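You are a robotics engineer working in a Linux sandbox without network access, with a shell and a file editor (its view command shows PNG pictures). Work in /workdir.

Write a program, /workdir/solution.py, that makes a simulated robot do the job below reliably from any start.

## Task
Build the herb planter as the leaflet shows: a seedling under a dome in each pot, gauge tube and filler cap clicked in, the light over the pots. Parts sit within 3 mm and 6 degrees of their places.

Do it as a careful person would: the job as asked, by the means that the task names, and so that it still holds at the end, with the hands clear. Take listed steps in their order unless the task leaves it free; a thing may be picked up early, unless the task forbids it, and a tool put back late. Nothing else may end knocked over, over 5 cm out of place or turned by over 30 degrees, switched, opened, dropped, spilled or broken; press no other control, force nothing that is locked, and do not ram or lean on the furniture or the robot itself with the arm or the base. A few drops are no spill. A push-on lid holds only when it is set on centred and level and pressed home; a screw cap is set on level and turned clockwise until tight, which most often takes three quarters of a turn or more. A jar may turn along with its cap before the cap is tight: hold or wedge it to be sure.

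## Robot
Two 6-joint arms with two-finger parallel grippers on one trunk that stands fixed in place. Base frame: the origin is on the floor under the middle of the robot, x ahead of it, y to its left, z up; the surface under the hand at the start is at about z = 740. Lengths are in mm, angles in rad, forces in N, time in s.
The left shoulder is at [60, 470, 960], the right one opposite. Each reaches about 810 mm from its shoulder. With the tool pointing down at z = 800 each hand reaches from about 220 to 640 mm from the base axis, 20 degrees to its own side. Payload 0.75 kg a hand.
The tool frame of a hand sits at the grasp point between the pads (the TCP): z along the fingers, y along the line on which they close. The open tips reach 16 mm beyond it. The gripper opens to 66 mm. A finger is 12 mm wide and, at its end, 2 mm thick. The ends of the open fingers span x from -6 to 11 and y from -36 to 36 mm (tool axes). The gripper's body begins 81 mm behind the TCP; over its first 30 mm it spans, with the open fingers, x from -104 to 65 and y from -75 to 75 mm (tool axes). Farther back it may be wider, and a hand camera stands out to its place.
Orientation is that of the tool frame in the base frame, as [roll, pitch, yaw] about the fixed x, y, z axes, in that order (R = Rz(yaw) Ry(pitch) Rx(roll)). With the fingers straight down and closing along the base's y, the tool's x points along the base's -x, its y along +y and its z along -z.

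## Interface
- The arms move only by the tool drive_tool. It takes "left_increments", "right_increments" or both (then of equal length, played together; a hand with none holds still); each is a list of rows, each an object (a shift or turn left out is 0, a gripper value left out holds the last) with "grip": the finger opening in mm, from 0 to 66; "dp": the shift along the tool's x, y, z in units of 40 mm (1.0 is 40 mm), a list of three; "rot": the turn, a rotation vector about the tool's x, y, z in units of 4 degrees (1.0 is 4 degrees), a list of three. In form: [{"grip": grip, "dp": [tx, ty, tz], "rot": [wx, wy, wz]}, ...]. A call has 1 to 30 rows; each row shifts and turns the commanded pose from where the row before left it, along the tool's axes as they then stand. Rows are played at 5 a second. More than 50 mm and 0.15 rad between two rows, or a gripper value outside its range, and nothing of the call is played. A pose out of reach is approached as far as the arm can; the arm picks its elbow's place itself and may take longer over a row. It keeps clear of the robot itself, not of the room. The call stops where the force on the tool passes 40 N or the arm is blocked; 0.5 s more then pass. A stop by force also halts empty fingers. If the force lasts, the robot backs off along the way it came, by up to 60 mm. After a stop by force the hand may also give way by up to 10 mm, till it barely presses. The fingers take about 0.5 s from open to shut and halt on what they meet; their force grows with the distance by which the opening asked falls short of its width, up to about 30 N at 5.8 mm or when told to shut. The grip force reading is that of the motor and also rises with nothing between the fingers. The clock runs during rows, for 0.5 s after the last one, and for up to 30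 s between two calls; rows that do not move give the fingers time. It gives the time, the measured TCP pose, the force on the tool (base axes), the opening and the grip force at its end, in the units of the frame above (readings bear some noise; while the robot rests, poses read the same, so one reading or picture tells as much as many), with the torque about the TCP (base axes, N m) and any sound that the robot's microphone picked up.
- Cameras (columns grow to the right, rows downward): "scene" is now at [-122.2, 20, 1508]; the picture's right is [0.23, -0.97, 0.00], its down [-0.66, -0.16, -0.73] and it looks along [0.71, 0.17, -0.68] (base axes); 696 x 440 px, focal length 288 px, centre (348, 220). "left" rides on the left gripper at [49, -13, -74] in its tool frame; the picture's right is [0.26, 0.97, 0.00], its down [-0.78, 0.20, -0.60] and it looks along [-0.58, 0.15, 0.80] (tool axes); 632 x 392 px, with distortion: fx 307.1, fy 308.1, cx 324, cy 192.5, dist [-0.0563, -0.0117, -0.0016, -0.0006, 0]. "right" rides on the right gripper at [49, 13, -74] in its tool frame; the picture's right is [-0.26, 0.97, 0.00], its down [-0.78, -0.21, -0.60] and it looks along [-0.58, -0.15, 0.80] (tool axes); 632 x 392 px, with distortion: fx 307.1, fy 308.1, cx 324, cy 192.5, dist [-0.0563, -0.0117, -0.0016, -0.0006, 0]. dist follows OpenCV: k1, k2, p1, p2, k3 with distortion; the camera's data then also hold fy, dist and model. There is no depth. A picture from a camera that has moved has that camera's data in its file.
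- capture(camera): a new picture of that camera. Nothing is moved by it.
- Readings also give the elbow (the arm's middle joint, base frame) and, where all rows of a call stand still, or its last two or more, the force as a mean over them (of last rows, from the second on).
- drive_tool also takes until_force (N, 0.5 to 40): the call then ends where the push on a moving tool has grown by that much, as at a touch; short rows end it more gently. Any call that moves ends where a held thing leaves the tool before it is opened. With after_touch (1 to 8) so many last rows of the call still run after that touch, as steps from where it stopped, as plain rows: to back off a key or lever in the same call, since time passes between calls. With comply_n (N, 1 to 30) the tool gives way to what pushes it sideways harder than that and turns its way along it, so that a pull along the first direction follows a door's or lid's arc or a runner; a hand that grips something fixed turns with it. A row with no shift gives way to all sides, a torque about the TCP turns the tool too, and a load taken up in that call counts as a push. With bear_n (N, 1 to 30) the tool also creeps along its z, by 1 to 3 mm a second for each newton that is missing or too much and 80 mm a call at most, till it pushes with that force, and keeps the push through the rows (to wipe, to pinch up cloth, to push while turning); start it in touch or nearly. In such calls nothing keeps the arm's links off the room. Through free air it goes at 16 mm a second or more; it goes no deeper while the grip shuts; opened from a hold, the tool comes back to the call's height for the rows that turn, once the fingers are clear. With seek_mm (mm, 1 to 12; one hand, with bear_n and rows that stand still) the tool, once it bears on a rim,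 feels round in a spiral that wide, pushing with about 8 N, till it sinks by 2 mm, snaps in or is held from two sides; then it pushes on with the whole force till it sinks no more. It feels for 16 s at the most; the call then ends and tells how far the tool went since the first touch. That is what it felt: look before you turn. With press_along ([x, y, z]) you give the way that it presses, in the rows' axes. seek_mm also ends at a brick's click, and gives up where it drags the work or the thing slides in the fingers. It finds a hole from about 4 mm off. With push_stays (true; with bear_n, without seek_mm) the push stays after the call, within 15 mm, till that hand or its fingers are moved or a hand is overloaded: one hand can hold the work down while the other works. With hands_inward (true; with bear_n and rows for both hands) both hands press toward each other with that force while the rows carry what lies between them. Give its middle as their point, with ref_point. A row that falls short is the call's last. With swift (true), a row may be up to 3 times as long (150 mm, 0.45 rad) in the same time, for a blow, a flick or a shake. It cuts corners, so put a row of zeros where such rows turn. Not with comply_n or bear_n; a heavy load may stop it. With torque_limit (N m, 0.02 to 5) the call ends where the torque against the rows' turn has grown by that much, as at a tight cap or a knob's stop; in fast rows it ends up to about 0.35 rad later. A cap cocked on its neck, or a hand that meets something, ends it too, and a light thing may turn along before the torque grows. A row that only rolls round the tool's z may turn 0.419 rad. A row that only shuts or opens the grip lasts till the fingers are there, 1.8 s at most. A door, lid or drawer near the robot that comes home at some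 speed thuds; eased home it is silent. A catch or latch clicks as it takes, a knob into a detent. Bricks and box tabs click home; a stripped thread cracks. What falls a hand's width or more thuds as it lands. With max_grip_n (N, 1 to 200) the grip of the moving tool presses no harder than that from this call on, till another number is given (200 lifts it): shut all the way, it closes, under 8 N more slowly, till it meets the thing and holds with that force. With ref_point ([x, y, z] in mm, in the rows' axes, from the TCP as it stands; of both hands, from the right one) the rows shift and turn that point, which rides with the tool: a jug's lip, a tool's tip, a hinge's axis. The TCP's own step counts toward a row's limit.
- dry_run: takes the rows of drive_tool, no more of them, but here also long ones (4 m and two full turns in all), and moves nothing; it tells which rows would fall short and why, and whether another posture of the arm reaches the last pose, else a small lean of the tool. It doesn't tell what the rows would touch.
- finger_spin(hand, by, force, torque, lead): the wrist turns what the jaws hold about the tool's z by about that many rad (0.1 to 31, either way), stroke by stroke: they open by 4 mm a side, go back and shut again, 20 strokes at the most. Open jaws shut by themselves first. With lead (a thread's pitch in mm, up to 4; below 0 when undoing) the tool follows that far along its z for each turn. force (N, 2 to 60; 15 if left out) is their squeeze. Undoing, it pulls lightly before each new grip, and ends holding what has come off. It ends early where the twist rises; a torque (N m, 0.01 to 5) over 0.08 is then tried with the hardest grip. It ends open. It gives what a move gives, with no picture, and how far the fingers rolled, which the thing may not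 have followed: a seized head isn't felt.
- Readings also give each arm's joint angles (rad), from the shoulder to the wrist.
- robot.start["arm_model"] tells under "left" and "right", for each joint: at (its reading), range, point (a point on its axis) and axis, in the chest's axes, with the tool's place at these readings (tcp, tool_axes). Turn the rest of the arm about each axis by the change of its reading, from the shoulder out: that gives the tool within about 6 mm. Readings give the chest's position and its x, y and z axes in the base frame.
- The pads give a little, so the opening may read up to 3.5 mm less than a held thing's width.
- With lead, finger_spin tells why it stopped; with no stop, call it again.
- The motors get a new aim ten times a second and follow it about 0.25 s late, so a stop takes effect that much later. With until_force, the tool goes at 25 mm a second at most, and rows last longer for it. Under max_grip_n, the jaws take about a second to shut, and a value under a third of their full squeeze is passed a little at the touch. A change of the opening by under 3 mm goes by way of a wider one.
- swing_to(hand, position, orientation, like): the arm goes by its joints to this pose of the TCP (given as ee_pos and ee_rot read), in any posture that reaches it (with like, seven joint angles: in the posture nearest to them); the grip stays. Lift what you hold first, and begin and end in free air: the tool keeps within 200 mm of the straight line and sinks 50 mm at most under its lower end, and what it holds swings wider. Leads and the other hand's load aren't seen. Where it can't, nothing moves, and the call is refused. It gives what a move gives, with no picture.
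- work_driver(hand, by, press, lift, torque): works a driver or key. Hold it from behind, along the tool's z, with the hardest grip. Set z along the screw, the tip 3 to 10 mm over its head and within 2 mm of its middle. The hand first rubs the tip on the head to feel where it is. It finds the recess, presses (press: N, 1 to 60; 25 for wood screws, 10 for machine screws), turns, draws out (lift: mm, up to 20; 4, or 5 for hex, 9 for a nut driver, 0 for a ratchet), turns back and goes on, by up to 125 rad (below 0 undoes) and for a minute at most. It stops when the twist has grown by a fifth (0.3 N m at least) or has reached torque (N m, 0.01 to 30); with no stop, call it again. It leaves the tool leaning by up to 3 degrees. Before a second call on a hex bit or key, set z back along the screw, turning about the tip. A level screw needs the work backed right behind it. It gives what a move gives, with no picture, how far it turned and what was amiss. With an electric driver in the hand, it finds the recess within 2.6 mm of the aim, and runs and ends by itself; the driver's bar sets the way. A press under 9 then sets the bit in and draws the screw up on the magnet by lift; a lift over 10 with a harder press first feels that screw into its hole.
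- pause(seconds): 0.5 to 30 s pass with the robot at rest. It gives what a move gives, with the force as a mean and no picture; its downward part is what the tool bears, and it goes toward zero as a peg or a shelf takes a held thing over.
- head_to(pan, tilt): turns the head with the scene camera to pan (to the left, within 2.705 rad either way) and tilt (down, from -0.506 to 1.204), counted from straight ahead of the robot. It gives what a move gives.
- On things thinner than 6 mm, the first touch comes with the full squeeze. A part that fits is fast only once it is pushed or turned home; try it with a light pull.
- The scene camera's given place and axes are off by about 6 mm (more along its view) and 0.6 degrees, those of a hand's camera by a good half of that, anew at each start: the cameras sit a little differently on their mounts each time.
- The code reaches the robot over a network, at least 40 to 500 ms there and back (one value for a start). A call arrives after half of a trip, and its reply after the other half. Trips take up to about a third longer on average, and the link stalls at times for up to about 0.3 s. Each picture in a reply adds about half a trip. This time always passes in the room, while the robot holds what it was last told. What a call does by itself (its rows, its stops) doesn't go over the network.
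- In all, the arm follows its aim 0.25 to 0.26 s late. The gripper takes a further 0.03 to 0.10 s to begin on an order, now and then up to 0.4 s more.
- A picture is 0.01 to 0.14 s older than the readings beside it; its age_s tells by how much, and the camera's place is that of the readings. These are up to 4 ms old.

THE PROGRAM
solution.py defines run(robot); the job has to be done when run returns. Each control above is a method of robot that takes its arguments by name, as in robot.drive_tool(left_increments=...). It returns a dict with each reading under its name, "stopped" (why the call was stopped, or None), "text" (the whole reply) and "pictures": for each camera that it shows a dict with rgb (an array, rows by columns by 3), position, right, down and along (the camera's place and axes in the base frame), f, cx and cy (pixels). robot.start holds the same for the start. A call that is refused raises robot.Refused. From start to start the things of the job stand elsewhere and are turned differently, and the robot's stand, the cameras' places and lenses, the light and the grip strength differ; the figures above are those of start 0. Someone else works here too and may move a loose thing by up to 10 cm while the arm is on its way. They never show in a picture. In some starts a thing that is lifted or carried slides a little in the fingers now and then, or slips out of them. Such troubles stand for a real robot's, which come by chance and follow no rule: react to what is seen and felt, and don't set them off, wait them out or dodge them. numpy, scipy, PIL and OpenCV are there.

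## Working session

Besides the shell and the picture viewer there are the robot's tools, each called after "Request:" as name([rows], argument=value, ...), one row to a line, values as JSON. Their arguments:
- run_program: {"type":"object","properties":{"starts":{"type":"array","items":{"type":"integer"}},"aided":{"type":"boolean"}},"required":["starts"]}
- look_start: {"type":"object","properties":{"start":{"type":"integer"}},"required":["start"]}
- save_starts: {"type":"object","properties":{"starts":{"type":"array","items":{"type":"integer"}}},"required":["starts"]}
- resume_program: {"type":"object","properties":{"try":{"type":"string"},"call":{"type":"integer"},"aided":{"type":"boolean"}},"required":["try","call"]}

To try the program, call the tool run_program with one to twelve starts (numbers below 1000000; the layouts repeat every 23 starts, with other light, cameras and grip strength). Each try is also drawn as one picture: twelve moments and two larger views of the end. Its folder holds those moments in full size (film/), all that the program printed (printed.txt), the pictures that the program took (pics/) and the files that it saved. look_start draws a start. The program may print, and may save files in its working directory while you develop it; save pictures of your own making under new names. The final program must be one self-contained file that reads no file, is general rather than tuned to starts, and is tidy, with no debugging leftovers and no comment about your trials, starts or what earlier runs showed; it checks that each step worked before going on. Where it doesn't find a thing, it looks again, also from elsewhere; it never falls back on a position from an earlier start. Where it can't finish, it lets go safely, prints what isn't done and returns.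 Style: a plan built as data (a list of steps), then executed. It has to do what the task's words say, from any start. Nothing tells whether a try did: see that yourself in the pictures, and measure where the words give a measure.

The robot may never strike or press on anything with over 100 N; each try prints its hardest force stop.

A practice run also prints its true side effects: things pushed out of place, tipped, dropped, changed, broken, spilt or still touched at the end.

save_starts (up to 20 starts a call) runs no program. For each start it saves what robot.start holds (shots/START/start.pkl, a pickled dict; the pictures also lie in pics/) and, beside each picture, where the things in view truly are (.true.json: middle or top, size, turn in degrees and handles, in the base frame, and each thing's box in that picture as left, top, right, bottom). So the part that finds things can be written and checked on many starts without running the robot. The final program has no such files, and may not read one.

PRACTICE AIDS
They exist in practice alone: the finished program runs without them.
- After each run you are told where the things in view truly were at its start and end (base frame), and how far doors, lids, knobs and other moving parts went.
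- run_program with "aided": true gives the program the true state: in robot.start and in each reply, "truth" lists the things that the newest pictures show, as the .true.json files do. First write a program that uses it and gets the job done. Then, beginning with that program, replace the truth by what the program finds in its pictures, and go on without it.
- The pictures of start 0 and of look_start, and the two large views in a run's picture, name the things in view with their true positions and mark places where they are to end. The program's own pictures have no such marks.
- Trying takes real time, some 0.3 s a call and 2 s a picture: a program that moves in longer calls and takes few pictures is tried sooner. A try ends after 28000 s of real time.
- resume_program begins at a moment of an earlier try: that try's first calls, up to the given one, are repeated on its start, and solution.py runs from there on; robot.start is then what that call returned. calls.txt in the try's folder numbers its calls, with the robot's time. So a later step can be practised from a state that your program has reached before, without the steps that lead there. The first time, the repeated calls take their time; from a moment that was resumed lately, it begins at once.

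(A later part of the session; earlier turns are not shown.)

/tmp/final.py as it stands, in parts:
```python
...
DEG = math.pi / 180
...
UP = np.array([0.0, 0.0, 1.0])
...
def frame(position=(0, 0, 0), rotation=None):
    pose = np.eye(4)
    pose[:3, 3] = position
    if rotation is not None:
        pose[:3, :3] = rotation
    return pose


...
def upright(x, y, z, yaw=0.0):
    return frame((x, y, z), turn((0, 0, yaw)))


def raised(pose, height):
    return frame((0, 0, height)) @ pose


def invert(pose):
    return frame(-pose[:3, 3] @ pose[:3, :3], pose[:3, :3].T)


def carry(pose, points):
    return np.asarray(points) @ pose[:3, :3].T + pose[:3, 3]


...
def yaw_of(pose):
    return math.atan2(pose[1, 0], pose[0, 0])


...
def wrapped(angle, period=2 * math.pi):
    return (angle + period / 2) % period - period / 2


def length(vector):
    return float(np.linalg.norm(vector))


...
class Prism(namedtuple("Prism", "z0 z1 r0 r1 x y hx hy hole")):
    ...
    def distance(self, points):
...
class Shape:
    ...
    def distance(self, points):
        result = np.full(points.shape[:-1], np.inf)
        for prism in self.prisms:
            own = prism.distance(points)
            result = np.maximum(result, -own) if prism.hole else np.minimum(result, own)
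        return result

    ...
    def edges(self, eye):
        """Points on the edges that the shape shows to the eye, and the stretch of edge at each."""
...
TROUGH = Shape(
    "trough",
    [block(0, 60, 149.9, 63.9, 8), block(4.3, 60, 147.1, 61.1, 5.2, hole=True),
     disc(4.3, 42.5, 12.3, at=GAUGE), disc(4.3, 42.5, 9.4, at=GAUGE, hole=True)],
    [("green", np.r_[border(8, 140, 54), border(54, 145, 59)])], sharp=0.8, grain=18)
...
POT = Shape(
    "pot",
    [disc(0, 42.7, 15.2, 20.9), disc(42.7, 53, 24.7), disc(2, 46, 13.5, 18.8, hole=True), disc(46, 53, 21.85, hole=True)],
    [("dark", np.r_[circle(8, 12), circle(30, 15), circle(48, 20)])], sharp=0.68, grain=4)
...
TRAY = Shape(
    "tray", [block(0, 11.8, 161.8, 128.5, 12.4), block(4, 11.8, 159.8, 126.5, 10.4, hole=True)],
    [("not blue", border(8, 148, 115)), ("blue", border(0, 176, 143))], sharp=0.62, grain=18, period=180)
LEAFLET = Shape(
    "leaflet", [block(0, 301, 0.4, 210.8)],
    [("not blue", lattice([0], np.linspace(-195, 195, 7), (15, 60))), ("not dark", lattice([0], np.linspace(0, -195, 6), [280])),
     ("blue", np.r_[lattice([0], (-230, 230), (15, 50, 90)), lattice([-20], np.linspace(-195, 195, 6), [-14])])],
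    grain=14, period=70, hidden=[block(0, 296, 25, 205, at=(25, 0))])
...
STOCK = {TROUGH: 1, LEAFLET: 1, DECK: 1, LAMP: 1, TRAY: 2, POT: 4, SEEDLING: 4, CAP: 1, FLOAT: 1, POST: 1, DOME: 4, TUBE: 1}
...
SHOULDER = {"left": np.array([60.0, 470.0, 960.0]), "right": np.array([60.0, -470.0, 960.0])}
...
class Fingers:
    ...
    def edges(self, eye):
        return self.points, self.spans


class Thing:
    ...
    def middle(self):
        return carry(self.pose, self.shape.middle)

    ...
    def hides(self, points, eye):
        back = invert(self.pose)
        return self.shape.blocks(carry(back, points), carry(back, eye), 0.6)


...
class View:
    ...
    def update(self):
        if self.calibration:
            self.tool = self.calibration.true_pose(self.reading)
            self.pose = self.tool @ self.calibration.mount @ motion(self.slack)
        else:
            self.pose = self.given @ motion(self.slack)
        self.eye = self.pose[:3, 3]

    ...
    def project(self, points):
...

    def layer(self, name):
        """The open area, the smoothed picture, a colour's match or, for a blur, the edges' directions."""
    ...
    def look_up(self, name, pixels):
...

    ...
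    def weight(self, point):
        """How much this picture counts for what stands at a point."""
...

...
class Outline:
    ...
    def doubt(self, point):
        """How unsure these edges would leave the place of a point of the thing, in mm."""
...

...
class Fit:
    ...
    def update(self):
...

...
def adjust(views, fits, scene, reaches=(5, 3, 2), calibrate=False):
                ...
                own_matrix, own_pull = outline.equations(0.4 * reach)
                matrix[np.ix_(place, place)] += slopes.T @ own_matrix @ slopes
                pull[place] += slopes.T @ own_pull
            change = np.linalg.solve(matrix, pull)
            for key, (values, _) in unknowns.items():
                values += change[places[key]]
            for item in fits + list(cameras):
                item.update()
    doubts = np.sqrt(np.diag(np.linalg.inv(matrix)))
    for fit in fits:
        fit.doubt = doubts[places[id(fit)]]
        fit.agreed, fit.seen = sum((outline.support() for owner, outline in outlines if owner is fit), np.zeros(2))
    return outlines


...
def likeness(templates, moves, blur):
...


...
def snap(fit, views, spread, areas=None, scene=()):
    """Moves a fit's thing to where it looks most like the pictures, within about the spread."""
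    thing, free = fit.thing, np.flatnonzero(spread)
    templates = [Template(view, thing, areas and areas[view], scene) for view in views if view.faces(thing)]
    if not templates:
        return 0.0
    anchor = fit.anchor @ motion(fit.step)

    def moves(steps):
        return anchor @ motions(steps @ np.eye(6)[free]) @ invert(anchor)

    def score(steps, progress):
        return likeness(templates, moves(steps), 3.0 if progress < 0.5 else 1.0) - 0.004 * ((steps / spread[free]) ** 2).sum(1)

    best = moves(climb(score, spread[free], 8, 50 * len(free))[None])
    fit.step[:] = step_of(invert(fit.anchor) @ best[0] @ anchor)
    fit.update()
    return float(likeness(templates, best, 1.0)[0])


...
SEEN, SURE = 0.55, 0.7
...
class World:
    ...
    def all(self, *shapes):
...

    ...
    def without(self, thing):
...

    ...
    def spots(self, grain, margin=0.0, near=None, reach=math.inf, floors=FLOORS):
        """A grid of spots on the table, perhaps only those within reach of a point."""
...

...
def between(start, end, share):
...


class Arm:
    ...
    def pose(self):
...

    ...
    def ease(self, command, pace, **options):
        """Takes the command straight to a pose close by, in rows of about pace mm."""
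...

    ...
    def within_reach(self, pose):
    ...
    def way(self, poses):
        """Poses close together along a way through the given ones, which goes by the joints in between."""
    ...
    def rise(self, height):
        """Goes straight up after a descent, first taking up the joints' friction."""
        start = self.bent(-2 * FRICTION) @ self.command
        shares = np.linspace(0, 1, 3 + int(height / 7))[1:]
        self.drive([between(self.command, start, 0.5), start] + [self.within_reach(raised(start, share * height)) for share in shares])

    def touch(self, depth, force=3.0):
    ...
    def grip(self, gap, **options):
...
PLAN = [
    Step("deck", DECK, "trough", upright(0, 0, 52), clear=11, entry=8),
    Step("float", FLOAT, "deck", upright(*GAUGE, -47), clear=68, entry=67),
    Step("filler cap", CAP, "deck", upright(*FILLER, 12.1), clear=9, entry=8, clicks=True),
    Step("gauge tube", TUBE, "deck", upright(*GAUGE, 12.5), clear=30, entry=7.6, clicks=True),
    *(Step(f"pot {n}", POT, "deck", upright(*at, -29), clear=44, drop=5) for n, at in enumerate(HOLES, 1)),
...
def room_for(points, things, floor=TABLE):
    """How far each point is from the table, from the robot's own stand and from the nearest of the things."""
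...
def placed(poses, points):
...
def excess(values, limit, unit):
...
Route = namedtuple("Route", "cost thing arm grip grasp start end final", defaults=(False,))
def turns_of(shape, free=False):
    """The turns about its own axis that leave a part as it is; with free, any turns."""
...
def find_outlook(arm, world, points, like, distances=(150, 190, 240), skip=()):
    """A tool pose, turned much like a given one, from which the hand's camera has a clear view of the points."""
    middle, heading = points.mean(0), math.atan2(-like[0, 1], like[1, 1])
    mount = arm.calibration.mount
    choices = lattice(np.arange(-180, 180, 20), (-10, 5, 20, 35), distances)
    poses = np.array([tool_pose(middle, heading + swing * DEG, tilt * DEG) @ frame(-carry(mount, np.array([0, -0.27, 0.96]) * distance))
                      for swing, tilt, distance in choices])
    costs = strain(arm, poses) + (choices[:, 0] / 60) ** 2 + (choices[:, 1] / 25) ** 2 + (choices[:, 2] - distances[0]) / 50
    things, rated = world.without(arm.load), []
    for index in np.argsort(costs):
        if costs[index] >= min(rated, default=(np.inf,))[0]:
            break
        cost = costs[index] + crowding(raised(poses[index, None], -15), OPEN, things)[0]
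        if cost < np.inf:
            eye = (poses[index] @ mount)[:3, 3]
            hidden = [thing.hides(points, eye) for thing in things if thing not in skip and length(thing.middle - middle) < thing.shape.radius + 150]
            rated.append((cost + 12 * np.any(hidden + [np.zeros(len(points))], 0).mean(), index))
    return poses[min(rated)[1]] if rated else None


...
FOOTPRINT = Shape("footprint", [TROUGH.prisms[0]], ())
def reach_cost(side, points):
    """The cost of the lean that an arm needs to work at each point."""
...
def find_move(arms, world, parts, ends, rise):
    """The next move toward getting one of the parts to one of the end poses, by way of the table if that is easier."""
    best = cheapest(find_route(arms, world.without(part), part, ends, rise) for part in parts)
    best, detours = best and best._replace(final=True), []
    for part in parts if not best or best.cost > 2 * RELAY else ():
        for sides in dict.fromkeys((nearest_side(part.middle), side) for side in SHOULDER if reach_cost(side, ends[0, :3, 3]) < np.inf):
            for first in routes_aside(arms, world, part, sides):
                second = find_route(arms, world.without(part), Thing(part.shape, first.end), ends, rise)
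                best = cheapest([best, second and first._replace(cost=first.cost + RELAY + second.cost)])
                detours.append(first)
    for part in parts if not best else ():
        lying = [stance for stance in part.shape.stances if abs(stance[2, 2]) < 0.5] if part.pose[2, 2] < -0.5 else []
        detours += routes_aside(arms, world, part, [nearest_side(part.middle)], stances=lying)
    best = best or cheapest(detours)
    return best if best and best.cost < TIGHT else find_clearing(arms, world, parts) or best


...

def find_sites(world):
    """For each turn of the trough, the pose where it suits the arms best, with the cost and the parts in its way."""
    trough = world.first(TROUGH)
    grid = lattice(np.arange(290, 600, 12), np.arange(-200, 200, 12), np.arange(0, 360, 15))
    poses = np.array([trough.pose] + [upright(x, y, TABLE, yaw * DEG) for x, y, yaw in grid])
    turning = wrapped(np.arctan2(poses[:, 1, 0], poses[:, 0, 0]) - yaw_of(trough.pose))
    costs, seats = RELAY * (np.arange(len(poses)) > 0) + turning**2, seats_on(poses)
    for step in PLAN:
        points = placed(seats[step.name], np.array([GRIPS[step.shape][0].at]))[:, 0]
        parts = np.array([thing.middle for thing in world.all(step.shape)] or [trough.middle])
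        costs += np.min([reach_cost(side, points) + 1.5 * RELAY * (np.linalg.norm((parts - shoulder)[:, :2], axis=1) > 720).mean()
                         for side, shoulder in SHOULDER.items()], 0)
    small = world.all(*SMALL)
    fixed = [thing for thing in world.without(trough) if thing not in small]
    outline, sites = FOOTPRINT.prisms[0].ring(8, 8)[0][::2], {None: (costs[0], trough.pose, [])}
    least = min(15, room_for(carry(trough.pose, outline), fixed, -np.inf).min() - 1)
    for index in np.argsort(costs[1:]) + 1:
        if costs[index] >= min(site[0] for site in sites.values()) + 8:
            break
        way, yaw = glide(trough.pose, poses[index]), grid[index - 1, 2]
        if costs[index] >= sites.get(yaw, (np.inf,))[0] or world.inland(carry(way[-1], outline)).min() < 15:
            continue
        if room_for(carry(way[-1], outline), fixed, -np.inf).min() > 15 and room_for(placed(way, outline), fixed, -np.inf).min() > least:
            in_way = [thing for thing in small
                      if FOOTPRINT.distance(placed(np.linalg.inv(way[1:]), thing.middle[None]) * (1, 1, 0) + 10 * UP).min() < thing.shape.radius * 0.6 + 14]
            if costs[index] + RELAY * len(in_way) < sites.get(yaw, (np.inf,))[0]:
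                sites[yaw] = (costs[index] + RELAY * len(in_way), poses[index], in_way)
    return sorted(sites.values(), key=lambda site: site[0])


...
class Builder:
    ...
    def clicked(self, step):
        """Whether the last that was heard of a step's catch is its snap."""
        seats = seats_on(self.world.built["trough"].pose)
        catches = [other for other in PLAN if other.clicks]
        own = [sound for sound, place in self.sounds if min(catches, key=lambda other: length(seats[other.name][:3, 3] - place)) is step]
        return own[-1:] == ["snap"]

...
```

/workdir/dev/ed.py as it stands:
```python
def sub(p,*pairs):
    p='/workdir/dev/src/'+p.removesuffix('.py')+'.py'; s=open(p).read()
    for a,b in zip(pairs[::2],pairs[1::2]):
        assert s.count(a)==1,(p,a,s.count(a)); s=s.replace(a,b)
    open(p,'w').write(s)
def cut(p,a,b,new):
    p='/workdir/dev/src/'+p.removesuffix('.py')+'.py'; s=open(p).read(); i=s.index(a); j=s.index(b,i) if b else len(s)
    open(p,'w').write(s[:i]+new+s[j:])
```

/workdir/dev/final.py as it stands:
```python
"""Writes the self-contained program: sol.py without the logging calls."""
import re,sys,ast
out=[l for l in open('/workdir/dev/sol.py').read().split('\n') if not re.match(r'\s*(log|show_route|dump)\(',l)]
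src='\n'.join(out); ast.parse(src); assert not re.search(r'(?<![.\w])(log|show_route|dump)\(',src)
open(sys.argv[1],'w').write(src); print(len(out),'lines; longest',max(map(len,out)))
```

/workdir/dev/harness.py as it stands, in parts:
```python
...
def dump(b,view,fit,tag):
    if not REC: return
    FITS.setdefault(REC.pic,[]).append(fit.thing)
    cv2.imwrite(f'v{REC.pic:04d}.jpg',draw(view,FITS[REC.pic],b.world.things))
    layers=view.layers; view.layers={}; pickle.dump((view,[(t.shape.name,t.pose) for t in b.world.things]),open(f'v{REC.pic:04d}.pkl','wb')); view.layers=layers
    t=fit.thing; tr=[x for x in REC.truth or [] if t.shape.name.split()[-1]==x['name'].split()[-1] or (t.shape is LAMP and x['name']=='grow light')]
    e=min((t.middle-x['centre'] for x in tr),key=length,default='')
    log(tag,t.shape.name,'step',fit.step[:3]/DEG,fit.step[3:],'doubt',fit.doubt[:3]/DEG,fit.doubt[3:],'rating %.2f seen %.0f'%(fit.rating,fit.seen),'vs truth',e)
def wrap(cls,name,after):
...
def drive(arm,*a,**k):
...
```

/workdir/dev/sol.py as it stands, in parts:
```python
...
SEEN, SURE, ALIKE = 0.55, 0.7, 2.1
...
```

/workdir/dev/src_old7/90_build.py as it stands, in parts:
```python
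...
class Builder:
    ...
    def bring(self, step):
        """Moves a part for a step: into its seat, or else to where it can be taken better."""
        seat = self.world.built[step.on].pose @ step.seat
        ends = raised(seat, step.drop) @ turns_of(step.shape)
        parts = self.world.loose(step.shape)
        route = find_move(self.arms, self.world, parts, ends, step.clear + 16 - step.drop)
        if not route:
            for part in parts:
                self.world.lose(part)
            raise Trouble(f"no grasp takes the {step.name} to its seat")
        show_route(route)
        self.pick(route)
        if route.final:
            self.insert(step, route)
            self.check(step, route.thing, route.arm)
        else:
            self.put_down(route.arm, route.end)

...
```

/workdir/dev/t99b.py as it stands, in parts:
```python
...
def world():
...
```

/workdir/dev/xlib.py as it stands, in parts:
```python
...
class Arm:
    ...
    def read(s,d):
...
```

```bash
cd /workdir/dev; python final.py /tmp/f.py; awk 'length>132{print FILENAME":"FNR": "length}' src/*.py | wc -l; awk 'length>140{print FILENAME":"FNR": "$0}' src/*.py; cat > unused.py <<'E'
import ast,re,collections
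src=open('/tmp/f.py').read(); T=ast.parse(src)
uses=collections.Counter(n.id for n in ast.walk(T) if isinstance(n,ast.Name) and isinstance(n.ctx,ast.Load))
attrs=collections.Counter(n.attr for n in ast.walk(T) if isinstance(n,ast.Attribute) and isinstance(n.ctx,ast.Load))
for n in ast.walk(T):
    if isinstance(n,(ast.FunctionDef,ast.ClassDef)) and not uses[n.name] and not attrs[n.name] and n.name not in('run','__init__'): print('unused def',n.name)
    if isinstance(n,ast.Attribute) and isinstance(n.ctx,ast.Store) and not attrs[n.attr]: print('unused attr',n.attr)
    if isinstance(n,ast.Import):
        for a in n.names:
            if not uses[a.asname or a.name]: print('unused import',a.name)
    if isinstance(n,ast.FunctionDef):
        loads={m.id for m in ast.walk(n) if isinstance(m,ast.Name) and isinstance(m.ctx,ast.Load)}
        for m in ast.walk(n):
            if isinstance(m,ast.Name) and isinstance(m.ctx,ast.Store) and m.id not in loads and m.id!='_': print('unused local',n.name,m.id)
        for a in n.args.args:
            if a.arg not in loads and a.arg!='self': print('unused arg',n.name,a.arg)
for n in T.body:
    if isinstance(n,ast.Assign):
        for m in ast.walk(n):
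            if isinstance(m,ast.Name) and isinstance(m.ctx,ast.Store) and not uses[m.id]: print('unused const',m.id)
E
python unused.py; grep -n "forget\|\.doubt\|options\|\.support" /tmp/f.py | cut -c1-170
```

```text
2152 lines; longest 156
22
src/60_world.py:132:             log("candidate", shape.name, fit.thing.middle, round(tilt_of(fit.thing.pose) / DEG), "%.2f rating %.2f seen %.0f" % (merit, fit.rating, fit.seen))
src/60_world.py:207:                 if rating > SURE + 0.1 * (step.shape is POT) and all(length(other.middle - thing.middle) > 15 for other in self.all(step.shape)):
src/70_arm.py:92:         joints = [*np.linspace(start, start + wrapped(back - start), count + 1)[1:], *(back + share * (aim - back) for share in (0.5, 0.8, 1))]
src/80_planning.py:112:             routes += [Route(cost, thing, arm, grip, *rest) for cost, *rest in zip(costs[able] + placing, grasps[able], picks[able], places)]
src/80_planning.py:135:             hidden = [thing.hides(points, eye) for thing in things if thing not in skip and length(thing.middle - middle) < thing.shape.radius + 150]
src/80_planning.py:176:     return np.array([upright(*(start + share * (end - start))[:3, 3], yaw_of(start) + share * turning) for share in np.linspace(0, 1, count)])
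src/80_planning.py:184:     rims = np.min([np.abs(TRAY.prisms[1].distance(carry(invert(tray.pose), spots) + 1000 * UP)) for tray in world.all(TRAY)], 0, initial=np.inf)
src/80_planning.py:273:                       if FOOTPRINT.distance(placed(np.linalg.inv(way[1:]), thing.middle[None]) * (1, 1, 0) + 10 * UP).min() < thing.shape.radius * 0.6 + 14]
src/90_build.py:113:                     rated.append((outline.doubt(raised(seat, clear)[:3, 3]) + 10 / len(outline.points) + length([back, across, up]) / (12 * size), pose))
unused arg edges eye
612:    def forget(self):
680:        self.step, self.doubt, self.agreed, self.seen = np.zeros(6), self.spread, 0.0, 0.0
734:        fit.doubt = doubts[places[id(fit)]]
735:        fit.agreed, fit.seen = sum((outline.support() for owner, outline in outlines if owner is fit), np.zeros(2))
905:    if fit.support > 0.6:
908:        view.forget()
910:    return fit.support
1089:            edges.append(sum(outline.measure(2).support()[0] for outline in outlines if len(outline.points)))
1255:    def drive(self, commands, grip=None, rest=1, **options):
1263:        reply = self.robot.drive_tool(**{f"{self.side}_increments": rows}, **options)
1271:    def ease(self, command, pace, **options):
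1275:        self.drive([self.command @ motion(step * (k + 1) / count) for k in range(count)], **options)
1385:    def grip(self, gap, **options):
1386:        self.drive([], gap, rest=3, **options)
1844:                    rated.append((outline.doubt(raised(seat, clear)[:3, 3]) + 10 / len(outline.points) + length([back, across, up]) / (12 * size), pose))
```

```bash
cd /workdir/dev; cat src/10_geometry.py src/20_shapes.py src/30_kinematics.py; sed -n 141,200p src/50_search.py
```

```text
# ---------------------------------------------------------------- geometry

def turn(vector):
    return cv2.Rodrigues(np.asarray(vector, float))[0]


def turn_of(rotation):
    return Rotation.from_matrix(rotation[:3, :3]).as_rotvec()


def frame(position=(0, 0, 0), rotation=None):
    pose = np.eye(4)
    pose[:3, 3] = position
    if rotation is not None:
        pose[:3, :3] = rotation
    return pose


def turned(x=0.0, y=0.0, z=0.0):
    return frame(rotation=turn((x, y, z)))


def upright(x, y, z, yaw=0.0):
    return frame((x, y, z), turn((0, 0, yaw)))


def raised(pose, height):
    return frame((0, 0, height)) @ pose


def invert(pose):
    return frame(-pose[:3, 3] @ pose[:3, :3], pose[:3, :3].T)


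def carry(pose, points):
    return np.asarray(points) @ pose[:3, :3].T + pose[:3, 3]


def motion(step):
    """The pose for a small step: a rotation vector and a shift."""
    return frame(step[3:6], turn(step[:3]))


def motions(steps):
    poses = np.tile(np.eye(4), (len(steps), 1, 1))
    poses[:, :3, :3] = Rotation.from_rotvec(steps[:, :3]).as_matrix()
    poses[:, :3, 3] = steps[:, 3:6]
    return poses


def step_of(pose):
    return np.r_[turn_of(pose), pose[:3, 3]]


def adjoint(pose):
    """Takes a small step from the pose's axes to the base axes."""
    rotation, result = pose[:3, :3], np.zeros((6, 6))
    result[:3, :3] = result[3:, 3:] = rotation
    result[3:, :3] = np.cross(pose[:3, 3], rotation.T).T
    return result


def yaw_of(pose):
    return math.atan2(pose[1, 0], pose[0, 0])


def tilt_of(pose):
    return math.acos(np.clip(pose[2, 2], -1, 1))


def wrapped(angle, period=2 * math.pi):
    return (angle + period / 2) % period - period / 2


def length(vector):
    return float(np.linalg.norm(vector))


def lattice(*axes):
    return np.stack(np.meshgrid(*axes, indexing="ij"), -1).reshape(-1, len(axes)).astype(float)
# ---------------------------------------------------------------- solid models

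class Prism(namedtuple("Prism", "z0 z1 r0 r1 x y hx hy hole")):
    """An upright rectangle of half sides hx, hy, grown by a radius that runs from r0 to r1."""

    def distance(self, points):
        z = points[..., 2]
        qx, qy = np.abs(points[..., 0] - self.x) - self.hx, np.abs(points[..., 1] - self.y) - self.hy
        side = np.hypot(np.maximum(qx, 0), np.maximum(qy, 0)) + np.minimum(np.maximum(qx, qy), 0)
        side -= self.r0 + (self.r1 - self.r0) * np.clip((z - self.z0) / (self.z1 - self.z0), 0, 1)
        if self.hole:
            return np.maximum(side, self.z0 - z)
        end = np.maximum(self.z0 - z, z - self.z1)
        return np.hypot(np.maximum(side, 0), np.maximum(end, 0)) + np.minimum(np.maximum(side, end), 0)

    def ring(self, z, radius):
        """Points round the outline at one height, with the stretch of edge that each stands for."""
        spacing = float(np.clip((max(self.hx, self.hy) + radius) / 8, 2.0, 7.0))
        points, spans = [], []
        for k, (sx, sy) in enumerate(((1, 1), (-1, 1), (-1, -1), (1, -1))):
            corner = np.array([self.x + sx * self.hx, self.y + sy * self.hy])
            count = round(radius * math.pi / 2 / spacing)
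            for angle in (k + (np.arange(count) + 0.5) / max(count, 1)) * math.pi / 2:
                out = np.array([math.cos(angle), math.sin(angle)])
                points.append(corner + radius * out)
                spans.append(np.array([-out[1], out[0]]) * radius * math.pi / 2 / count)
            out = np.array([math.cos((k + 1) * math.pi / 2), math.sin((k + 1) * math.pi / 2)])
            side = np.array([-out[1], out[0]]) * 2 * (self.hy if k % 2 else self.hx)
            count = round(length(side) / spacing)
            for share in (np.arange(count) + 0.5) / max(count, 1):
                points.append(corner + radius * out + share * side)
                spans.append(side / count)
        return np.c_[points, np.full(len(points), z)], np.c_[spans, np.zeros(len(spans))]

    def sides(self, eye):
        """Points on the upright edges, or on the contour lines, as seen from the eye."""
        height = self.z1 - self.z0
        count = max(1, round(height / 4))
        shares = (np.arange(count)[:, None] + 0.5) / count
        signs = ((1, 1), (-1, 1), (-1, -1), (1, -1)) if self.hx or self.hy else ((0, 0),)
        for sx, sy in signs:
            corner = np.array([self.x + sx * self.hx, self.y + sy * self.hy])
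            outs = [np.zeros(2)]
            if self.r1:
                way = eye[:2] - corner
                ratio = (self.r0 + (self.r1 - self.r0) * (eye[2] - self.z0) / height) / max(length(way), 1e-6)
                angles = [math.atan2(way[1], way[0]) + s * math.acos(ratio) for s in (1, -1) if abs(ratio) < 1]
                outs = [np.array([math.cos(a), math.sin(a)]) for a in angles]
            for out in outs:
                if out[0] * sx >= 0 and out[1] * sy >= 0:
                    line = np.r_[(self.r1 - self.r0) * out, height]
                    yield np.r_[corner + self.r0 * out, self.z0] + shares * line, np.tile(line / count, (count, 1))


def disc(z0, z1, r0, r1=None, at=(0, 0), hole=False):
    return Prism(z0, z1, r0, r0 if r1 is None else r1, *at, 0, 0, hole)


def block(z0, z1, hx, hy, corner=0, at=(0, 0), hole=False):
    return Prism(z0, z1, corner, corner, *at, hx - corner, hy - corner, hole)


class Shape:
    """A part, standing on z = 0: prisms added or cut out in turn, and marks of known colour.

    sharp is the share of its edges that pictures show, grain the step of a search for it, and period
    the turn in degrees after which it looks the same. Hidden prisms are obstacles without clear edges.
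    """

    def __init__(self, name, prisms, marks, sharp=0.87, grain=3.0, period=360, clear=False, hidden=(), lines=()):
        self.name, self.drawn, self.prisms = name, list(prisms), list(prisms) + list(hidden)
        self.sharp, self.grain, self.period, self.clear = sharp, grain, period * DEG, clear
        self.marks = [(colour, np.array(points, float)) for colour, points in marks]
        solids = [p for p in self.prisms if not p.hole]
        reach = np.array([[p.hx + max(p.r0, p.r1), p.hy + max(p.r0, p.r1)] for p in solids])
        middles = np.array([[p.x, p.y] for p in solids])
        self.low = np.r_[(middles - reach).min(0), min(p.z0 for p in solids)]
        self.high = np.r_[(middles + reach).max(0), max(p.z1 for p in solids)]
        self.middle = (self.low + self.high) / 2
        self.radius = length(self.high - self.middle)
        self.round = not any(p.hx or p.hy or p.x or p.y for p in self.drawn)
        rings = [p.ring(z, r) for p in self.drawn for z, r in ((p.z0, p.r0), (p.z1, p.r1))]
        rings += [disc(0, 1, r).ring(z, r) for z, r in lines]
        points, spans = (np.vstack(part) for part in zip(*rings))
        keep = np.zeros(len(points), bool)
        keep[np.unique(points.round(1), axis=0, return_index=True)[1]] = True
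        keep &= np.abs(self.distance(points)) < 0.3
        self.ring_points, self.ring_spans = points[keep], spans[keep]

    def distance(self, points):
        result = np.full(points.shape[:-1], np.inf)
        for prism in self.prisms:
            own = prism.distance(points)
            result = np.maximum(result, -own) if prism.hole else np.minimum(result, own)
        return result

    def blocks(self, points, eye, depth=0.3):
        """Which of the points the shape hides from the eye, all in its own frame."""
        ways = eye - points
        spans = np.linalg.norm(ways, axis=1)
        ways = ways / spans[:, None] + 1e-9
        a, b = (self.low - points) / ways, (self.high - points) / ways
        gone, end = np.maximum(np.minimum(a, b).max(1), 0), np.minimum(np.maximum(a, b).min(1), spans)
        hidden, live, least = np.zeros(len(points), bool), np.flatnonzero(gone < end), 0.7
        while len(live):
            gap = self.distance(points[live] + gone[live, None] * ways[live])
            hidden[live[gap < -depth]] = True
            gone[live] += np.maximum(gap, least)
            live, least = live[(gap >= -depth) & (gone[live] < end[live])], least * 1.15
        return hidden

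    def edges(self, eye):
        """Points on the edges that the shape shows to the eye, and the stretch of edge at each."""
        parts = [(self.ring_points, self.ring_spans)] + [side for p in self.drawn for side in p.sides(eye)]
        points, spans = (np.vstack(part) for part in zip(*parts))
        if self.clear:
            return points, spans
        shown = ~self.blocks(points, eye) & (self.distance(points) < 0.3)
        return points[shown], spans[shown]

    def skin(self):
        """Points spread over the surface, for collision checks."""
        rings = []
        for p in (p for p in self.prisms if not p.hole):
            for share in np.linspace(0, 1, 2 + int((p.z1 - p.z0) / 18)):
                rings.append(p.ring(p.z0 + share * (p.z1 - p.z0), p.r0 + share * (p.r1 - p.r0))[0][::3])
        return np.vstack(rings)

    def stances(self):
        """The attitudes in which the shape can rest on a table, standing first."""
        angles = np.arange(0, 361) * 0.5 * DEG
        ways = np.array([np.sin(angles), 0 * angles, -np.cos(angles)])
        depths = (self.skin @ ways).max(0)
        heights = depths - self.skin.mean(0) @ ways
        resting = np.flatnonzero(heights == ndimage.minimum_filter1d(heights, 25, mode="mirror"))
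        return [frame((-self.middle[2] * ways[0, i], 0, depths[i])) @ turned(y=angles[i]) for i in resting]


def circle(z, radius, count=6, at=(0, 0)):
    angles = np.arange(count) * 2 * math.pi / count
    return np.c_[at[0] + radius * np.cos(angles), at[1] + radius * np.sin(angles), np.full(count, z)]


def border(z, hx, hy):
    return block(0, 1, hx, hy).ring(z, 0)[0][::5]
# ---------------------------------------------------------------- kinematics

SHOULDER = {"left": np.array([60.0, 470.0, 960.0]), "right": np.array([60.0, -470.0, 960.0])}
SENSE = {"left": -1, "right": 1}
UPPER_ARM, FOREARM, HAND = np.array([60.0, 0.0, 300.0]), 300.0, 199.8
DOWN = frame(rotation=np.diag([-1.0, 1.0, -1.0]))


def tool_pose(position, heading, tilt=0.0):
    """The fingers point down, leaning by tilt toward the heading; the camera rides at the rear."""
    return upright(*position, heading) @ turned(y=-tilt) @ DOWN


def forward(side, joints):
    """The tool's pose, and each joint's axis as a unit step in the base frame."""
    links = (SHOULDER[side], 0 * UP, UPPER_ARM, FOREARM * UP, 0 * UP, 0 * UP)
    roll, pitch = SENSE[side] * UP, np.array([0.0, 1.0, 0.0])
    pose, axes = np.eye(4), []
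    for link, axis, angle in zip(links, (roll, pitch, pitch, roll, pitch, roll), joints):
        pose = pose @ frame(link, turn(axis * angle))
        way = pose[:3, :3] @ axis
        axes.append(np.r_[way, np.cross(pose[:3, 3], way)])
    return pose @ frame(HAND * UP), np.array(axes).T


def inverse(side, poses):
    """Joint angles (elbow up, wrist bent down) for one pose or an array of them."""
    wrist = poses[..., :3, 3] - HAND * poses[..., :3, 2] - SHOULDER[side]
    span, upper = np.linalg.norm(wrist, axis=-1), length(UPPER_ARM)
    waist = np.arctan2(wrist[..., 1], wrist[..., 0])
    lean = np.arctan2(np.hypot(wrist[..., 0], wrist[..., 1]), wrist[..., 2])
    first = lean - np.arccos(np.clip((upper**2 + span**2 - FOREARM**2) / (2 * upper * span), -1, 1))
    second = lean + np.arccos(np.clip((FOREARM**2 + span**2 - upper**2) / (2 * FOREARM * span), -1, 1))
    shoulder = first - math.atan2(UPPER_ARM[0], UPPER_ARM[2])
    cw, sw, cs, ss = np.cos(waist), np.sin(waist), np.cos(second), np.sin(second)
    forearm = np.stack([np.stack(row, -1) for row in ((cw * cs, sw * cs, -ss), (-sw, cw, 0 * cw), (cw * ss, sw * ss, cs))], -2)
    rest, sense = forearm @ poses[..., :3, :3], SENSE[side]
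    return np.stack([sense * waist, shoulder, second - shoulder, sense * np.arctan2(rest[..., 1, 2], rest[..., 0, 2]),
                     np.arccos(np.clip(rest[..., 2, 2], -1, 1)), sense * np.arctan2(rest[..., 2, 1], -rest[..., 2, 0])], -1)


class Calibration:
    """How an arm truly differs from its readings: joint offsets, sag, and how it and its camera are mounted."""

    SPREAD = np.r_[np.array([1.2, 0.5, 0.5, 2.5, 2.5, 2.5, 0.3, 0.4, 0.2]) * DEG,
                   [0.35 * DEG] * 3, 5.0, 3.0, 2.0, [0.15 * DEG] * 3, [0.3] * 3]

    def __init__(self, side, given_mount):
        self.side, self.values, self.stand = side, np.zeros(len(self.SPREAD)), frame(SHOULDER[side])
        self.given_mount = self.seen_mount = given_mount

    @property
    def mount(self):
        return self.seen_mount @ motion(self.values[15:])

    def basis(self, reading):
        """The joint angles at a read pose, and how the offsets and the sag add to each."""
        joints = inverse(self.side, reading)
        elbow = joints[1] + math.atan2(UPPER_ARM[0], UPPER_ARM[2])
        out = reading[:2, 2] @ (math.cos(joints[0]), SENSE[self.side] * math.sin(joints[0]))
        fore = math.sin(joints[1] + joints[2])
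        basis = np.eye(6, 9)
        basis[1, 6] = math.sin(elbow) + 0.7 * fore + 0.2 * out - 1.3
        basis[2, 7] = fore + 0.3 * out - 0.9
        basis[4, 8] = out
        return joints, basis

    def true_pose(self, reading):
        joints, basis = self.basis(reading)
        bent = forward(self.side, joints + basis @ self.values[:9])[0] @ invert(forward(self.side, joints)[0])
        return self.stand @ motion(self.values[9:15]) @ invert(self.stand) @ bent @ reading

    def reading_for(self, pose):
        reading = pose
        for _ in range(4):
            reading = pose @ invert(self.true_pose(reading)) @ reading
        return reading

    def slopes(self, reading, camera):
        """How the camera's pose moves with each of the values."""
        joints, basis = self.basis(reading)
        return np.c_[forward(self.side, joints + basis @ self.values[:9])[1] @ basis, adjoint(self.stand), adjoint(camera)]


def find_mount(views):
    """Finds where the camera sits on its hand from the fingers' outlines, which all its pictures share."""
    calibration, blend = views[0].calibration, copy.copy(views[0])
    blend.rgb = np.mean([view.rgb for view in views], 0).astype(np.uint8)
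    blend.calibration, blend.given, blend.layers = None, calibration.given_mount, {}
    blend.update()
    fingers, spread = Thing(Fingers(blend.gap), np.eye(4)), np.r_[[0.3 * DEG] * 3, 3.0, 3.0, 6.0]
    fit = Fit(fingers, spread, blend.pose)
    template = Template(blend, fingers)

    def score(steps, progress):
        moves = blend.pose @ motions(np.c_[0 * steps, steps]) @ invert(blend.pose)
        return template.edge_score(moves, 7.0 if progress < 0.5 else 3.0)[0]

    fit.step[3:] = climb(score, 1.3 * spread[3:], 8, 400)
    fit.update()
    adjust([blend], [fit], (), (8, 5, 3, 2, 2))
    if fit.support > 0.6:
        calibration.seen_mount = invert(fingers.pose) @ calibration.given_mount
    for view in views:
        view.forget()
        view.update()
    return fit.support


def align(views, things):
    """Finds an arm's errors roughly, so that its pictures agree with the things already known."""
    calibration = views[0].calibration
    templates = {view: [Template(view, thing, scene=things, most=50) for thing in things if view.faces(thing)] for view in views}
    slopes = {view: calibration.slopes(view.reading, view.pose) * Calibration.SPREAD for view in views}
    # The errors turn the hand by degrees, but shift its fingertips by millimetres only.
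    shifts = np.vstack([(adjoint(invert(view.tool)) @ slopes[view])[3:] for view in views]) / (5.0 * math.sqrt(len(views)))
    root = np.linalg.cholesky(np.linalg.inv(np.eye(shifts.shape[1]) + shifts.T @ shifts))
    slopes = {view: adjoint(invert(view.pose)) @ slopes[view] @ root for view in views}
    modes = np.linalg.svd(np.vstack([np.repeat((300, 1), 3)[:, None] * own for own in slopes.values()]))[2][:4].T
    spread = np.r_[[1.4] * 4, 13.0, 10.0]

    def score(steps, progress):
        total = -0.02 * ((steps / spread) ** 2).sum(1)
        for view, group in templates.items():
            moves = view.pose @ np.linalg.inv(motions(steps[:, :4] @ (slopes[view] @ modes).T)) @ invert(view.pose)
            moves[:, :2, 3] += steps[:, 4:]
            for template in group:
                matched, shown = template.colour_score(moves)
                total += matched - 0.6 * shown + template.edge_score(moves, 7.0 if progress < 0.6 else 3.0)[0]
        return total

    best = climb(score, spread, 12, 250)
    calibration.values += Calibration.SPREAD * (root @ modes @ best[:4])
    for view in views:
        view.update()
    return best[4:]
```

```bash
cd /workdir/dev; awk 'length>130 && length<=140{print FILENAME":"FNR": "$0}' src/*.py | sed 's/src\///; s/:  */: /'
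```

```text
40_vision.py:203: profile = sum(cv2.remap(self.layer("smooth"), spots + k * aside, None, cv2.INTER_LINEAR) for k in (-1, 0, 1)) / np.float32(192)
50_search.py:126: worth = {view: view.look_up(areas[view], view.project(spots[members] + 20 * UP)).mean() * view.weight(middle) for view in views}
60_world.py:102: others = self.all(TRAY, TROUGH, LEAFLET) if thing.shape is TRAY else [other for other in self.things if other.shape is not TRAY]
60_world.py:103: return any(other.distance(inner).min() < 0 or length(other.middle - thing.middle) < 25 for other in others if other is not thing)
70_arm.py:145: marks = np.r_[0, np.cumsum(np.maximum(np.linalg.norm(steps[:, 3:], axis=1), 320 * np.linalg.norm(steps[:, :3], axis=1)))] / pace
70_arm.py:165: self.drive([between(self.command, start, 0.5), start] + [self.within_reach(raised(start, share * height)) for share in shares])
80_planning.py:48: cost = excess(span, 545, 35) + excess(lean, 1.1, 0.08) + excess(-bend, -0.6, 0.25) + excess(roll, 0.5, 2.5) + excess(-span, -260, 40)
80_planning.py:108: costs += np.where(choices[:, 1] > 0, choices[:, 1] / 22, np.minimum(choices[:, 1] / -10, 3)) ** 2 + 2 * (choices[:, 2] < 7)
80_planning.py:125: poses = np.array([tool_pose(middle, heading + swing * DEG, tilt * DEG) @ frame(-carry(mount, np.array([0, -0.27, 0.96]) * distance))
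80_planning.py:182: solid = [Thing(FOOTPRINT, other.pose) if other.shape is TROUGH else other for other in world.without(thing) if other.shape is not TRAY]
80_planning.py:185: costs = sum(reach_cost(side, spots) for side in sides) + excess(-room, -50, 14) + np.linalg.norm(spots - thing.middle, axis=1) / 400
80_planning.py:219: for sides in dict.fromkeys((nearest_side(part.middle), side) for side in SHOULDER if reach_cost(side, ends[0, :3, 3]) < np.inf):
80_planning.py:271: if room_for(carry(way[-1], outline), fixed, -np.inf).min() > 15 and room_for(placed(way, outline), fixed, -np.inf).min() > least:
90_build.py:60: for bar, point in itertools.product((ALIKE, ALIKE - 0.4), [last, *sorted(spots, key=lambda spot: length(spot - last))]):
90_build.py:234: own = [sound for sound, place in self.sounds if min(catches, key=lambda other: length(seats[other.name][:3, 3] - place)) is step]
90_build.py:349: route = find_move(self.arms, world, parts, raised(seat, step.drop) @ turns_of(step.shape), step.clear + 16 - step.drop)
```

```bash
cd /workdir/dev; cp -r src src_old11; python - <<'E'
from ed import *
sub('40_vision','''        profile = sum(cv2.remap(self.layer("smooth"), spots + k * aside, None, cv2.INTER_LINEAR) for k in (-1, 0, 1)) / np.float32(192)
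''','''        smooth = self.layer("smooth")
        profile = sum(cv2.remap(smooth, spots + k * aside, None, cv2.INTER_LINEAR) for k in (-1, 0, 1)) / np.float32(192)
''','''self.step, self.doubt, self.agreed, self.seen = np.zeros(6), self.spread, 0.0, 0.0''','''self.step, self.agreed, self.seen = np.zeros(6), 0.0, 0.0''',
'''    doubts = np.sqrt(np.diag(np.linalg.inv(matrix)))
''','','''        fit.doubt = doubts[places[id(fit)]]
''','','''np.zeros(2))
    return outlines
''','''np.zeros(2))
''','''    @property
    def support(self):
        return self.agreed / max(self.seen, 1e-6)

''','','''    def edges(self, eye):
        return self.points''','''    def edges(self, _eye):
        return self.points''')
sub('50_search','''        worth = {view: view.look_up(areas[view], view.project(spots[members] + 20 * UP)).mean() * view.weight(middle) for view in views}
''','''        worth = {view: view.look_up(areas[view], view.project(spots[members] + 20 * UP)).mean() * view.weight(middle)
                 for view in views}
''','if fit.support > 0.6:','if fit.agreed > 0.6 * fit.seen:','''        view.update()
    return fit.support
''','''        view.update()
''','''    if not templates:
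        return 0.0
''','''    if not templates:
        return
''','''    return float(likeness(templates, best, 1.0)[0])
''','')
sub('60_world','''        others = self.all(TRAY, TROUGH, LEAFLET) if thing.shape is TRAY else [other for other in self.things if other.shape is not TRAY]
        return any(other.distance(inner).min() < 0 or length(other.middle - thing.middle) < 25 for other in others if other is not thing)
''','''        shapes = (TRAY, TROUGH, LEAFLET) if thing.shape is TRAY else set(STOCK) - {TRAY}
        return any(other.distance(inner).min() < 0 or length(other.middle - thing.middle) < 25
                   for other in self.all(*shapes) if other is not thing)
''','''                if rating > SURE + 0.1 * (step.shape is POT) and all(length(other.middle - thing.middle) > 15 for other in self.all(step.shape)):
''','''                new = all(length(other.middle - thing.middle) > 15 for other in self.all(step.shape))
                if new and rating > SURE + 0.1 * (step.shape is POT):
''')
sub('70_arm','''        joints = [*np.linspace(start, start + wrapped(back - start), count + 1)[1:], *(back + share * (aim - back) for share in (0.5, 0.8, 1))]
''','''        joints = list(np.linspace(start, start + wrapped(back - start), count + 1)[1:])
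        joints += [back + share * (aim - back) for share in (0.5, 0.8, 1)]
''','''        marks = np.r_[0, np.cumsum(np.maximum(np.linalg.norm(steps[:, 3:], axis=1), 320 * np.linalg.norm(steps[:, :3], axis=1)))] / pace
''','''        sizes = np.maximum(np.linalg.norm(steps[:, 3:], axis=1), 320 * np.linalg.norm(steps[:, :3], axis=1))
        marks = np.r_[0, np.cumsum(sizes)] / pace
''','''        shares = np.linspace(0, 1, 3 + int(height / 7))[1:]
        self.drive([between(self.command, start, 0.5), start] + [self.within_reach(raised(start, share * height)) for share in shares])
''','''        stages = [self.within_reach(raised(start, stage)) for stage in np.linspace(0, height, 3 + int(height / 7))[1:]]
        self.drive([between(self.command, start, 0.5), start, *stages])
''','def ease(self, command, pace, **options):','def ease(self, command, pace, rest=1):','for k in range(count)], **options)','for k in range(count)], rest=rest)',
'''    def grip(self, gap, **options):
        self.drive([], gap, rest=3, **options)''','''    def grip(self, gap):
        self.drive([], gap, rest=3)''')
sub('80_planning','''    cost = excess(span, 545, 35) + excess(lean, 1.1, 0.08) + excess(-bend, -0.6, 0.25) + excess(roll, 0.5, 2.5) + excess(-span, -260, 40)
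''','''    cost = excess(span, 545, 35) + excess(-span, -260, 40)
    cost = cost + excess(lean, 1.1, 0.08) + excess(-bend, -0.6, 0.25) + excess(roll, 0.5, 2.5)
''','''        costs += np.where(choices[:, 1] > 0, choices[:, 1] / 22, np.minimum(choices[:, 1] / -10, 3)) ** 2 + 2 * (choices[:, 2] < 7)
''','''        _, tilts, bites = choices.T
        costs += np.where(tilts > 0, tilts / 22, np.minimum(tilts / -10, 3)) ** 2 + 2 * (bites < 7)
''','''            routes += [Route(cost, thing, arm, grip, *rest) for cost, *rest in zip(costs[able] + placing, grasps[able], picks[able], places)]
''','''            for cost, grasp, start, end in zip(costs[able] + placing, grasps[able], picks[able], places):
                routes.append(Route(cost, thing, arm, grip, grasp, start, end))
''','''    mount = arm.calibration.mount
''','''    mount, sight = arm.calibration.mount, np.array([0, -0.27, 0.96])
''','''frame(-carry(mount, np.array([0, -0.27, 0.96]) * distance))''','''frame(-carry(mount, sight * distance))''',
'''    things, rated = world.without(arm.load), []
''','''    things, rated = world.without(arm.load), []
    nearby = [thing for thing in things if thing not in skip and length(thing.middle - middle) < thing.shape.radius + 150]
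''','''            hidden = [thing.hides(points, eye) for thing in things if thing not in skip and length(thing.middle - middle) < thing.shape.radius + 150]
''','''            hidden = [thing.hides(points, eye) for thing in nearby]
''','''    return np.array([upright(*(start + share * (end - start))[:3, 3], yaw_of(start) + share * turning) for share in np.linspace(0, 1, count)])
''','''    return np.array([upright(*(start + share * (end - start))[:3, 3], yaw_of(start) + share * turning)
                     for share in np.linspace(0, 1, count)])
''','''    solid = [Thing(FOOTPRINT, other.pose) if other.shape is TROUGH else other for other in world.without(thing) if other.shape is not TRAY]
    room = np.min([other.distance(spots + 10 * UP) for other in solid + list(kept)], 0) - size
    rims = np.min([np.abs(TRAY.prisms[1].distance(carry(invert(tray.pose), spots) + 1000 * UP)) for tray in world.all(TRAY)], 0, initial=np.inf)
    costs = sum(reach_cost(side, spots) for side in sides) + excess(-room, -50, 14) + np.linalg.norm(spots - thing.middle, axis=1) / 400
    costs[(room < 18) | (rims < size + 8)] = np.inf
''','''    solid = [Thing(FOOTPRINT, other.pose) if other.shape is TROUGH else other
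             for other in world.without(thing) if other.shape is not TRAY]
    room = np.min([other.distance(spots + 10 * UP) for other in solid + list(kept)], 0) - size
    rims = [np.abs(TRAY.prisms[1].distance(carry(invert(tray.pose), spots) + 1000 * UP)) for tray in world.all(TRAY)]
    costs = sum(reach_cost(side, spots) for side in sides) + excess(-room, -50, 14)
    costs += np.linalg.norm(spots - thing.middle, axis=1) / 400
    costs[(room < 18) | (np.min(rims, 0, initial=np.inf) < size + 8)] = np.inf
''','''    best, detours = best and best._replace(final=True), []
''','''    best, detours = best and best._replace(final=True), []
    able = [side for side in SHOULDER if reach_cost(side, ends[0, :3, 3]) < np.inf]
''','''for side in SHOULDER if reach_cost(side, ends[0, :3, 3]) < np.inf):
''','''for side in able):
''','''        if room_for(carry(way[-1], outline), fixed, -np.inf).min() > 15 and room_for(placed(way, outline), fixed, -np.inf).min() > least:
            in_way = [thing for thing in small
                      if FOOTPRINT.distance(placed(np.linalg.inv(way[1:]), thing.middle[None]) * (1, 1, 0) + 10 * UP).min() < thing.shape.radius * 0.6 + 14]
''','''        if room_along(way[-1:]) > 15 and room_along(way) > least:
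            in_way = [thing for thing in small if swept(way[1:], thing)]
''','''    least = min(15, room_for(carry(trough.pose, outline), fixed, -np.inf).min() - 1)
''','''
    def room_along(way):
        return room_for(placed(way, outline), fixed, -np.inf).min()

    least = min(15, room_along(trough.pose[None]) - 1)
''','''def find_sites(world):''','''def swept(way, thing):
    """Whether the trough would come too near a small part on its way through these poses."""
    middles = placed(np.linalg.inv(way), thing.middle[None]) * (1, 1, 0) + 10 * UP
    return FOOTPRINT.distance(middles).min() < thing.shape.radius * 0.6 + 14


def find_sites(world):''')
sub('90_build','''            for bar, point in itertools.product((ALIKE, ALIKE - 0.4), [last, *sorted(spots, key=lambda spot: length(spot - last))]):
''','''            spots.sort(key=lambda spot: length(spot - last))
            for bar, point in itertools.product((ALIKE, ALIKE - 0.4), [last, *spots]):
''','''                    rated.append((outline.doubt(raised(seat, clear)[:3, 3]) + 10 / len(outline.points) + length([back, across, up]) / (12 * size), pose))
''','''                    doubt = outline.doubt(raised(seat, clear)[:3, 3]) + 10 / len(outline.points)
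                    rated.append((doubt + length([back, across, up]) / (12 * size), pose))
''','''        catches = [other for other in PLAN if other.clicks]
        own = [sound for sound, place in self.sounds if min(catches, key=lambda other: length(seats[other.name][:3, 3] - place)) is step]
''','''        catches = {other.name: seats[other.name][:3, 3] for other in PLAN if other.clicks}
        own = [sound for sound, place in self.sounds if min(catches, key=lambda name: length(catches[name] - place)) == step.name]
''','''            route = find_move(self.arms, world, parts, raised(seat, step.drop) @ turns_of(step.shape), step.clear + 16 - step.drop)
''','''            ends = raised(seat, step.drop) @ turns_of(step.shape)
            route = find_move(self.arms, world, parts, ends, step.clear + 16 - step.drop)
''')
s=open('harness.py').read()
s=s.replace(",'doubt',fit.doubt[:3]/DEG,fit.doubt[3:],",",")
open('harness.py','w').write(s)
s=open('vstat.py').read(); s=s.replace("\\] doubt.*rating","\\] .*rating"); open('vstat.py','w').write(s)
E
python build.py; python final.py /tmp/f.py; python unused.py; grep -n "adjust(\|snap(\|find_mount(" /tmp/f.py | grep "=\s*\(adjust\|snap\|find_mount\)"; awk 'length>130' /tmp/f.py | wc -l; cat psim.py | head -60
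```

```text
2169 lines; longest 130
unused arg edges _eye
0
from harness import *
import re
def surveys():
    out={}
    for d in sorted(glob.glob('/workdir/runs/03[2-9]_*')+glob.glob('/workdir/runs/0[4-9]*_*')):
        if os.path.exists(d+'/cp_survey.pkl'):
            b,_=pickle.load(open(d+'/cp_survey.pkl','rb'))
            if len(b.world.things)==sum(STOCK.values()) and "033_start66" not in d: out[int(d.split('start')[1])%23]=d
    return out
def shove(w,t,rng):
    for _ in range(50):
        a=rng.uniform(0,2*math.pi); d=rng.uniform(60,100)
        p=w.ground((t.pose[:3,3]+d*np.array([math.cos(a),math.sin(a),0]))[None],(TRAY,))[0]
        pose=frame(p,(turned(z=rng.uniform(-.2,.2))@t.pose)[:3,:3]); pts=carry(pose,t.shape.skin)
        others=[Thing(FOOTPRINT,o.pose) if o.shape is TROUGH else o for o in w.without(t) if o.shape is not TRAY]
        if w.inland(pts).min()>10 and room_for(pts,others,-np.inf).min()>CLEAR and min(length((p-s)[:2]) for s in SHOULDER.values())<REACH and abs(p[2]-t.pose[2,3])<2.5:
            t.pose=pose; return
CLEAR,REACH=15,700
def play(d,seed=None):
    b,_=pickle.load(open(d+'/cp_survey.pkl','rb')); w=b.world; out=[]; rng=np.random.default_rng(seed); moved=set()
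    def note(r,tag=''): out.append((r.thing.shape.name.split()[-1]+tag,r.arm.side[0],round(math.acos(-r.grasp[2,2])/DEG),round(r.cost,1)))
    for k in range(12):
        r=find_siting_move(b.arms,w)
        if not r: break
        note(r,'>'); r.thing.pose=r.end
    for step in b.in_order():
        for k in range(8):
            seat=w.built[step.on].pose@step.seat
            r=find_move(b.arms,w,w.loose(step.shape),raised(seat,step.drop)@turns_of(step.shape),step.clear+16-step.drop)
            if r and seed is not None and r.thing not in moved and rng.random()<0.35:
                moved.add(r.thing); shove(w,r.thing,rng); continue
            if not r: out.append(('NONE '+step.name,'',0,99)); r=Route(99,w.loose(step.shape)[0],None,None,None,None,seat,True); break
            note(r,'' if r.final else '>')
            if r.final: break
            r.thing.pose=r.end
        else: out.append(('LOOP '+step.name,'',0,99)); r=Route(99,w.loose(step.shape)[0],None,None,None,None,seat,True)
        r.thing.pose=seat; w.built[step.name]=r.thing
    return out
if __name__=='__main__':
    S=surveys(); part=int(sys.argv[1]); seeds=[None] if len(sys.argv)<3 else range(int(sys.argv[2]),int(sys.argv[3]))
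    for k in sorted(S)[part::2]:
        for seed in seeds:
            t=time.process_time(); o=play(S[k],seed)
            print(k,seed,'n',len(o),'cpu %.0f'%(time.process_time()-t),' '.join(f'{n}:{s}{t}/{c}' for n,s,t,c in o if c>7 or '>' in n),flush=True)
```

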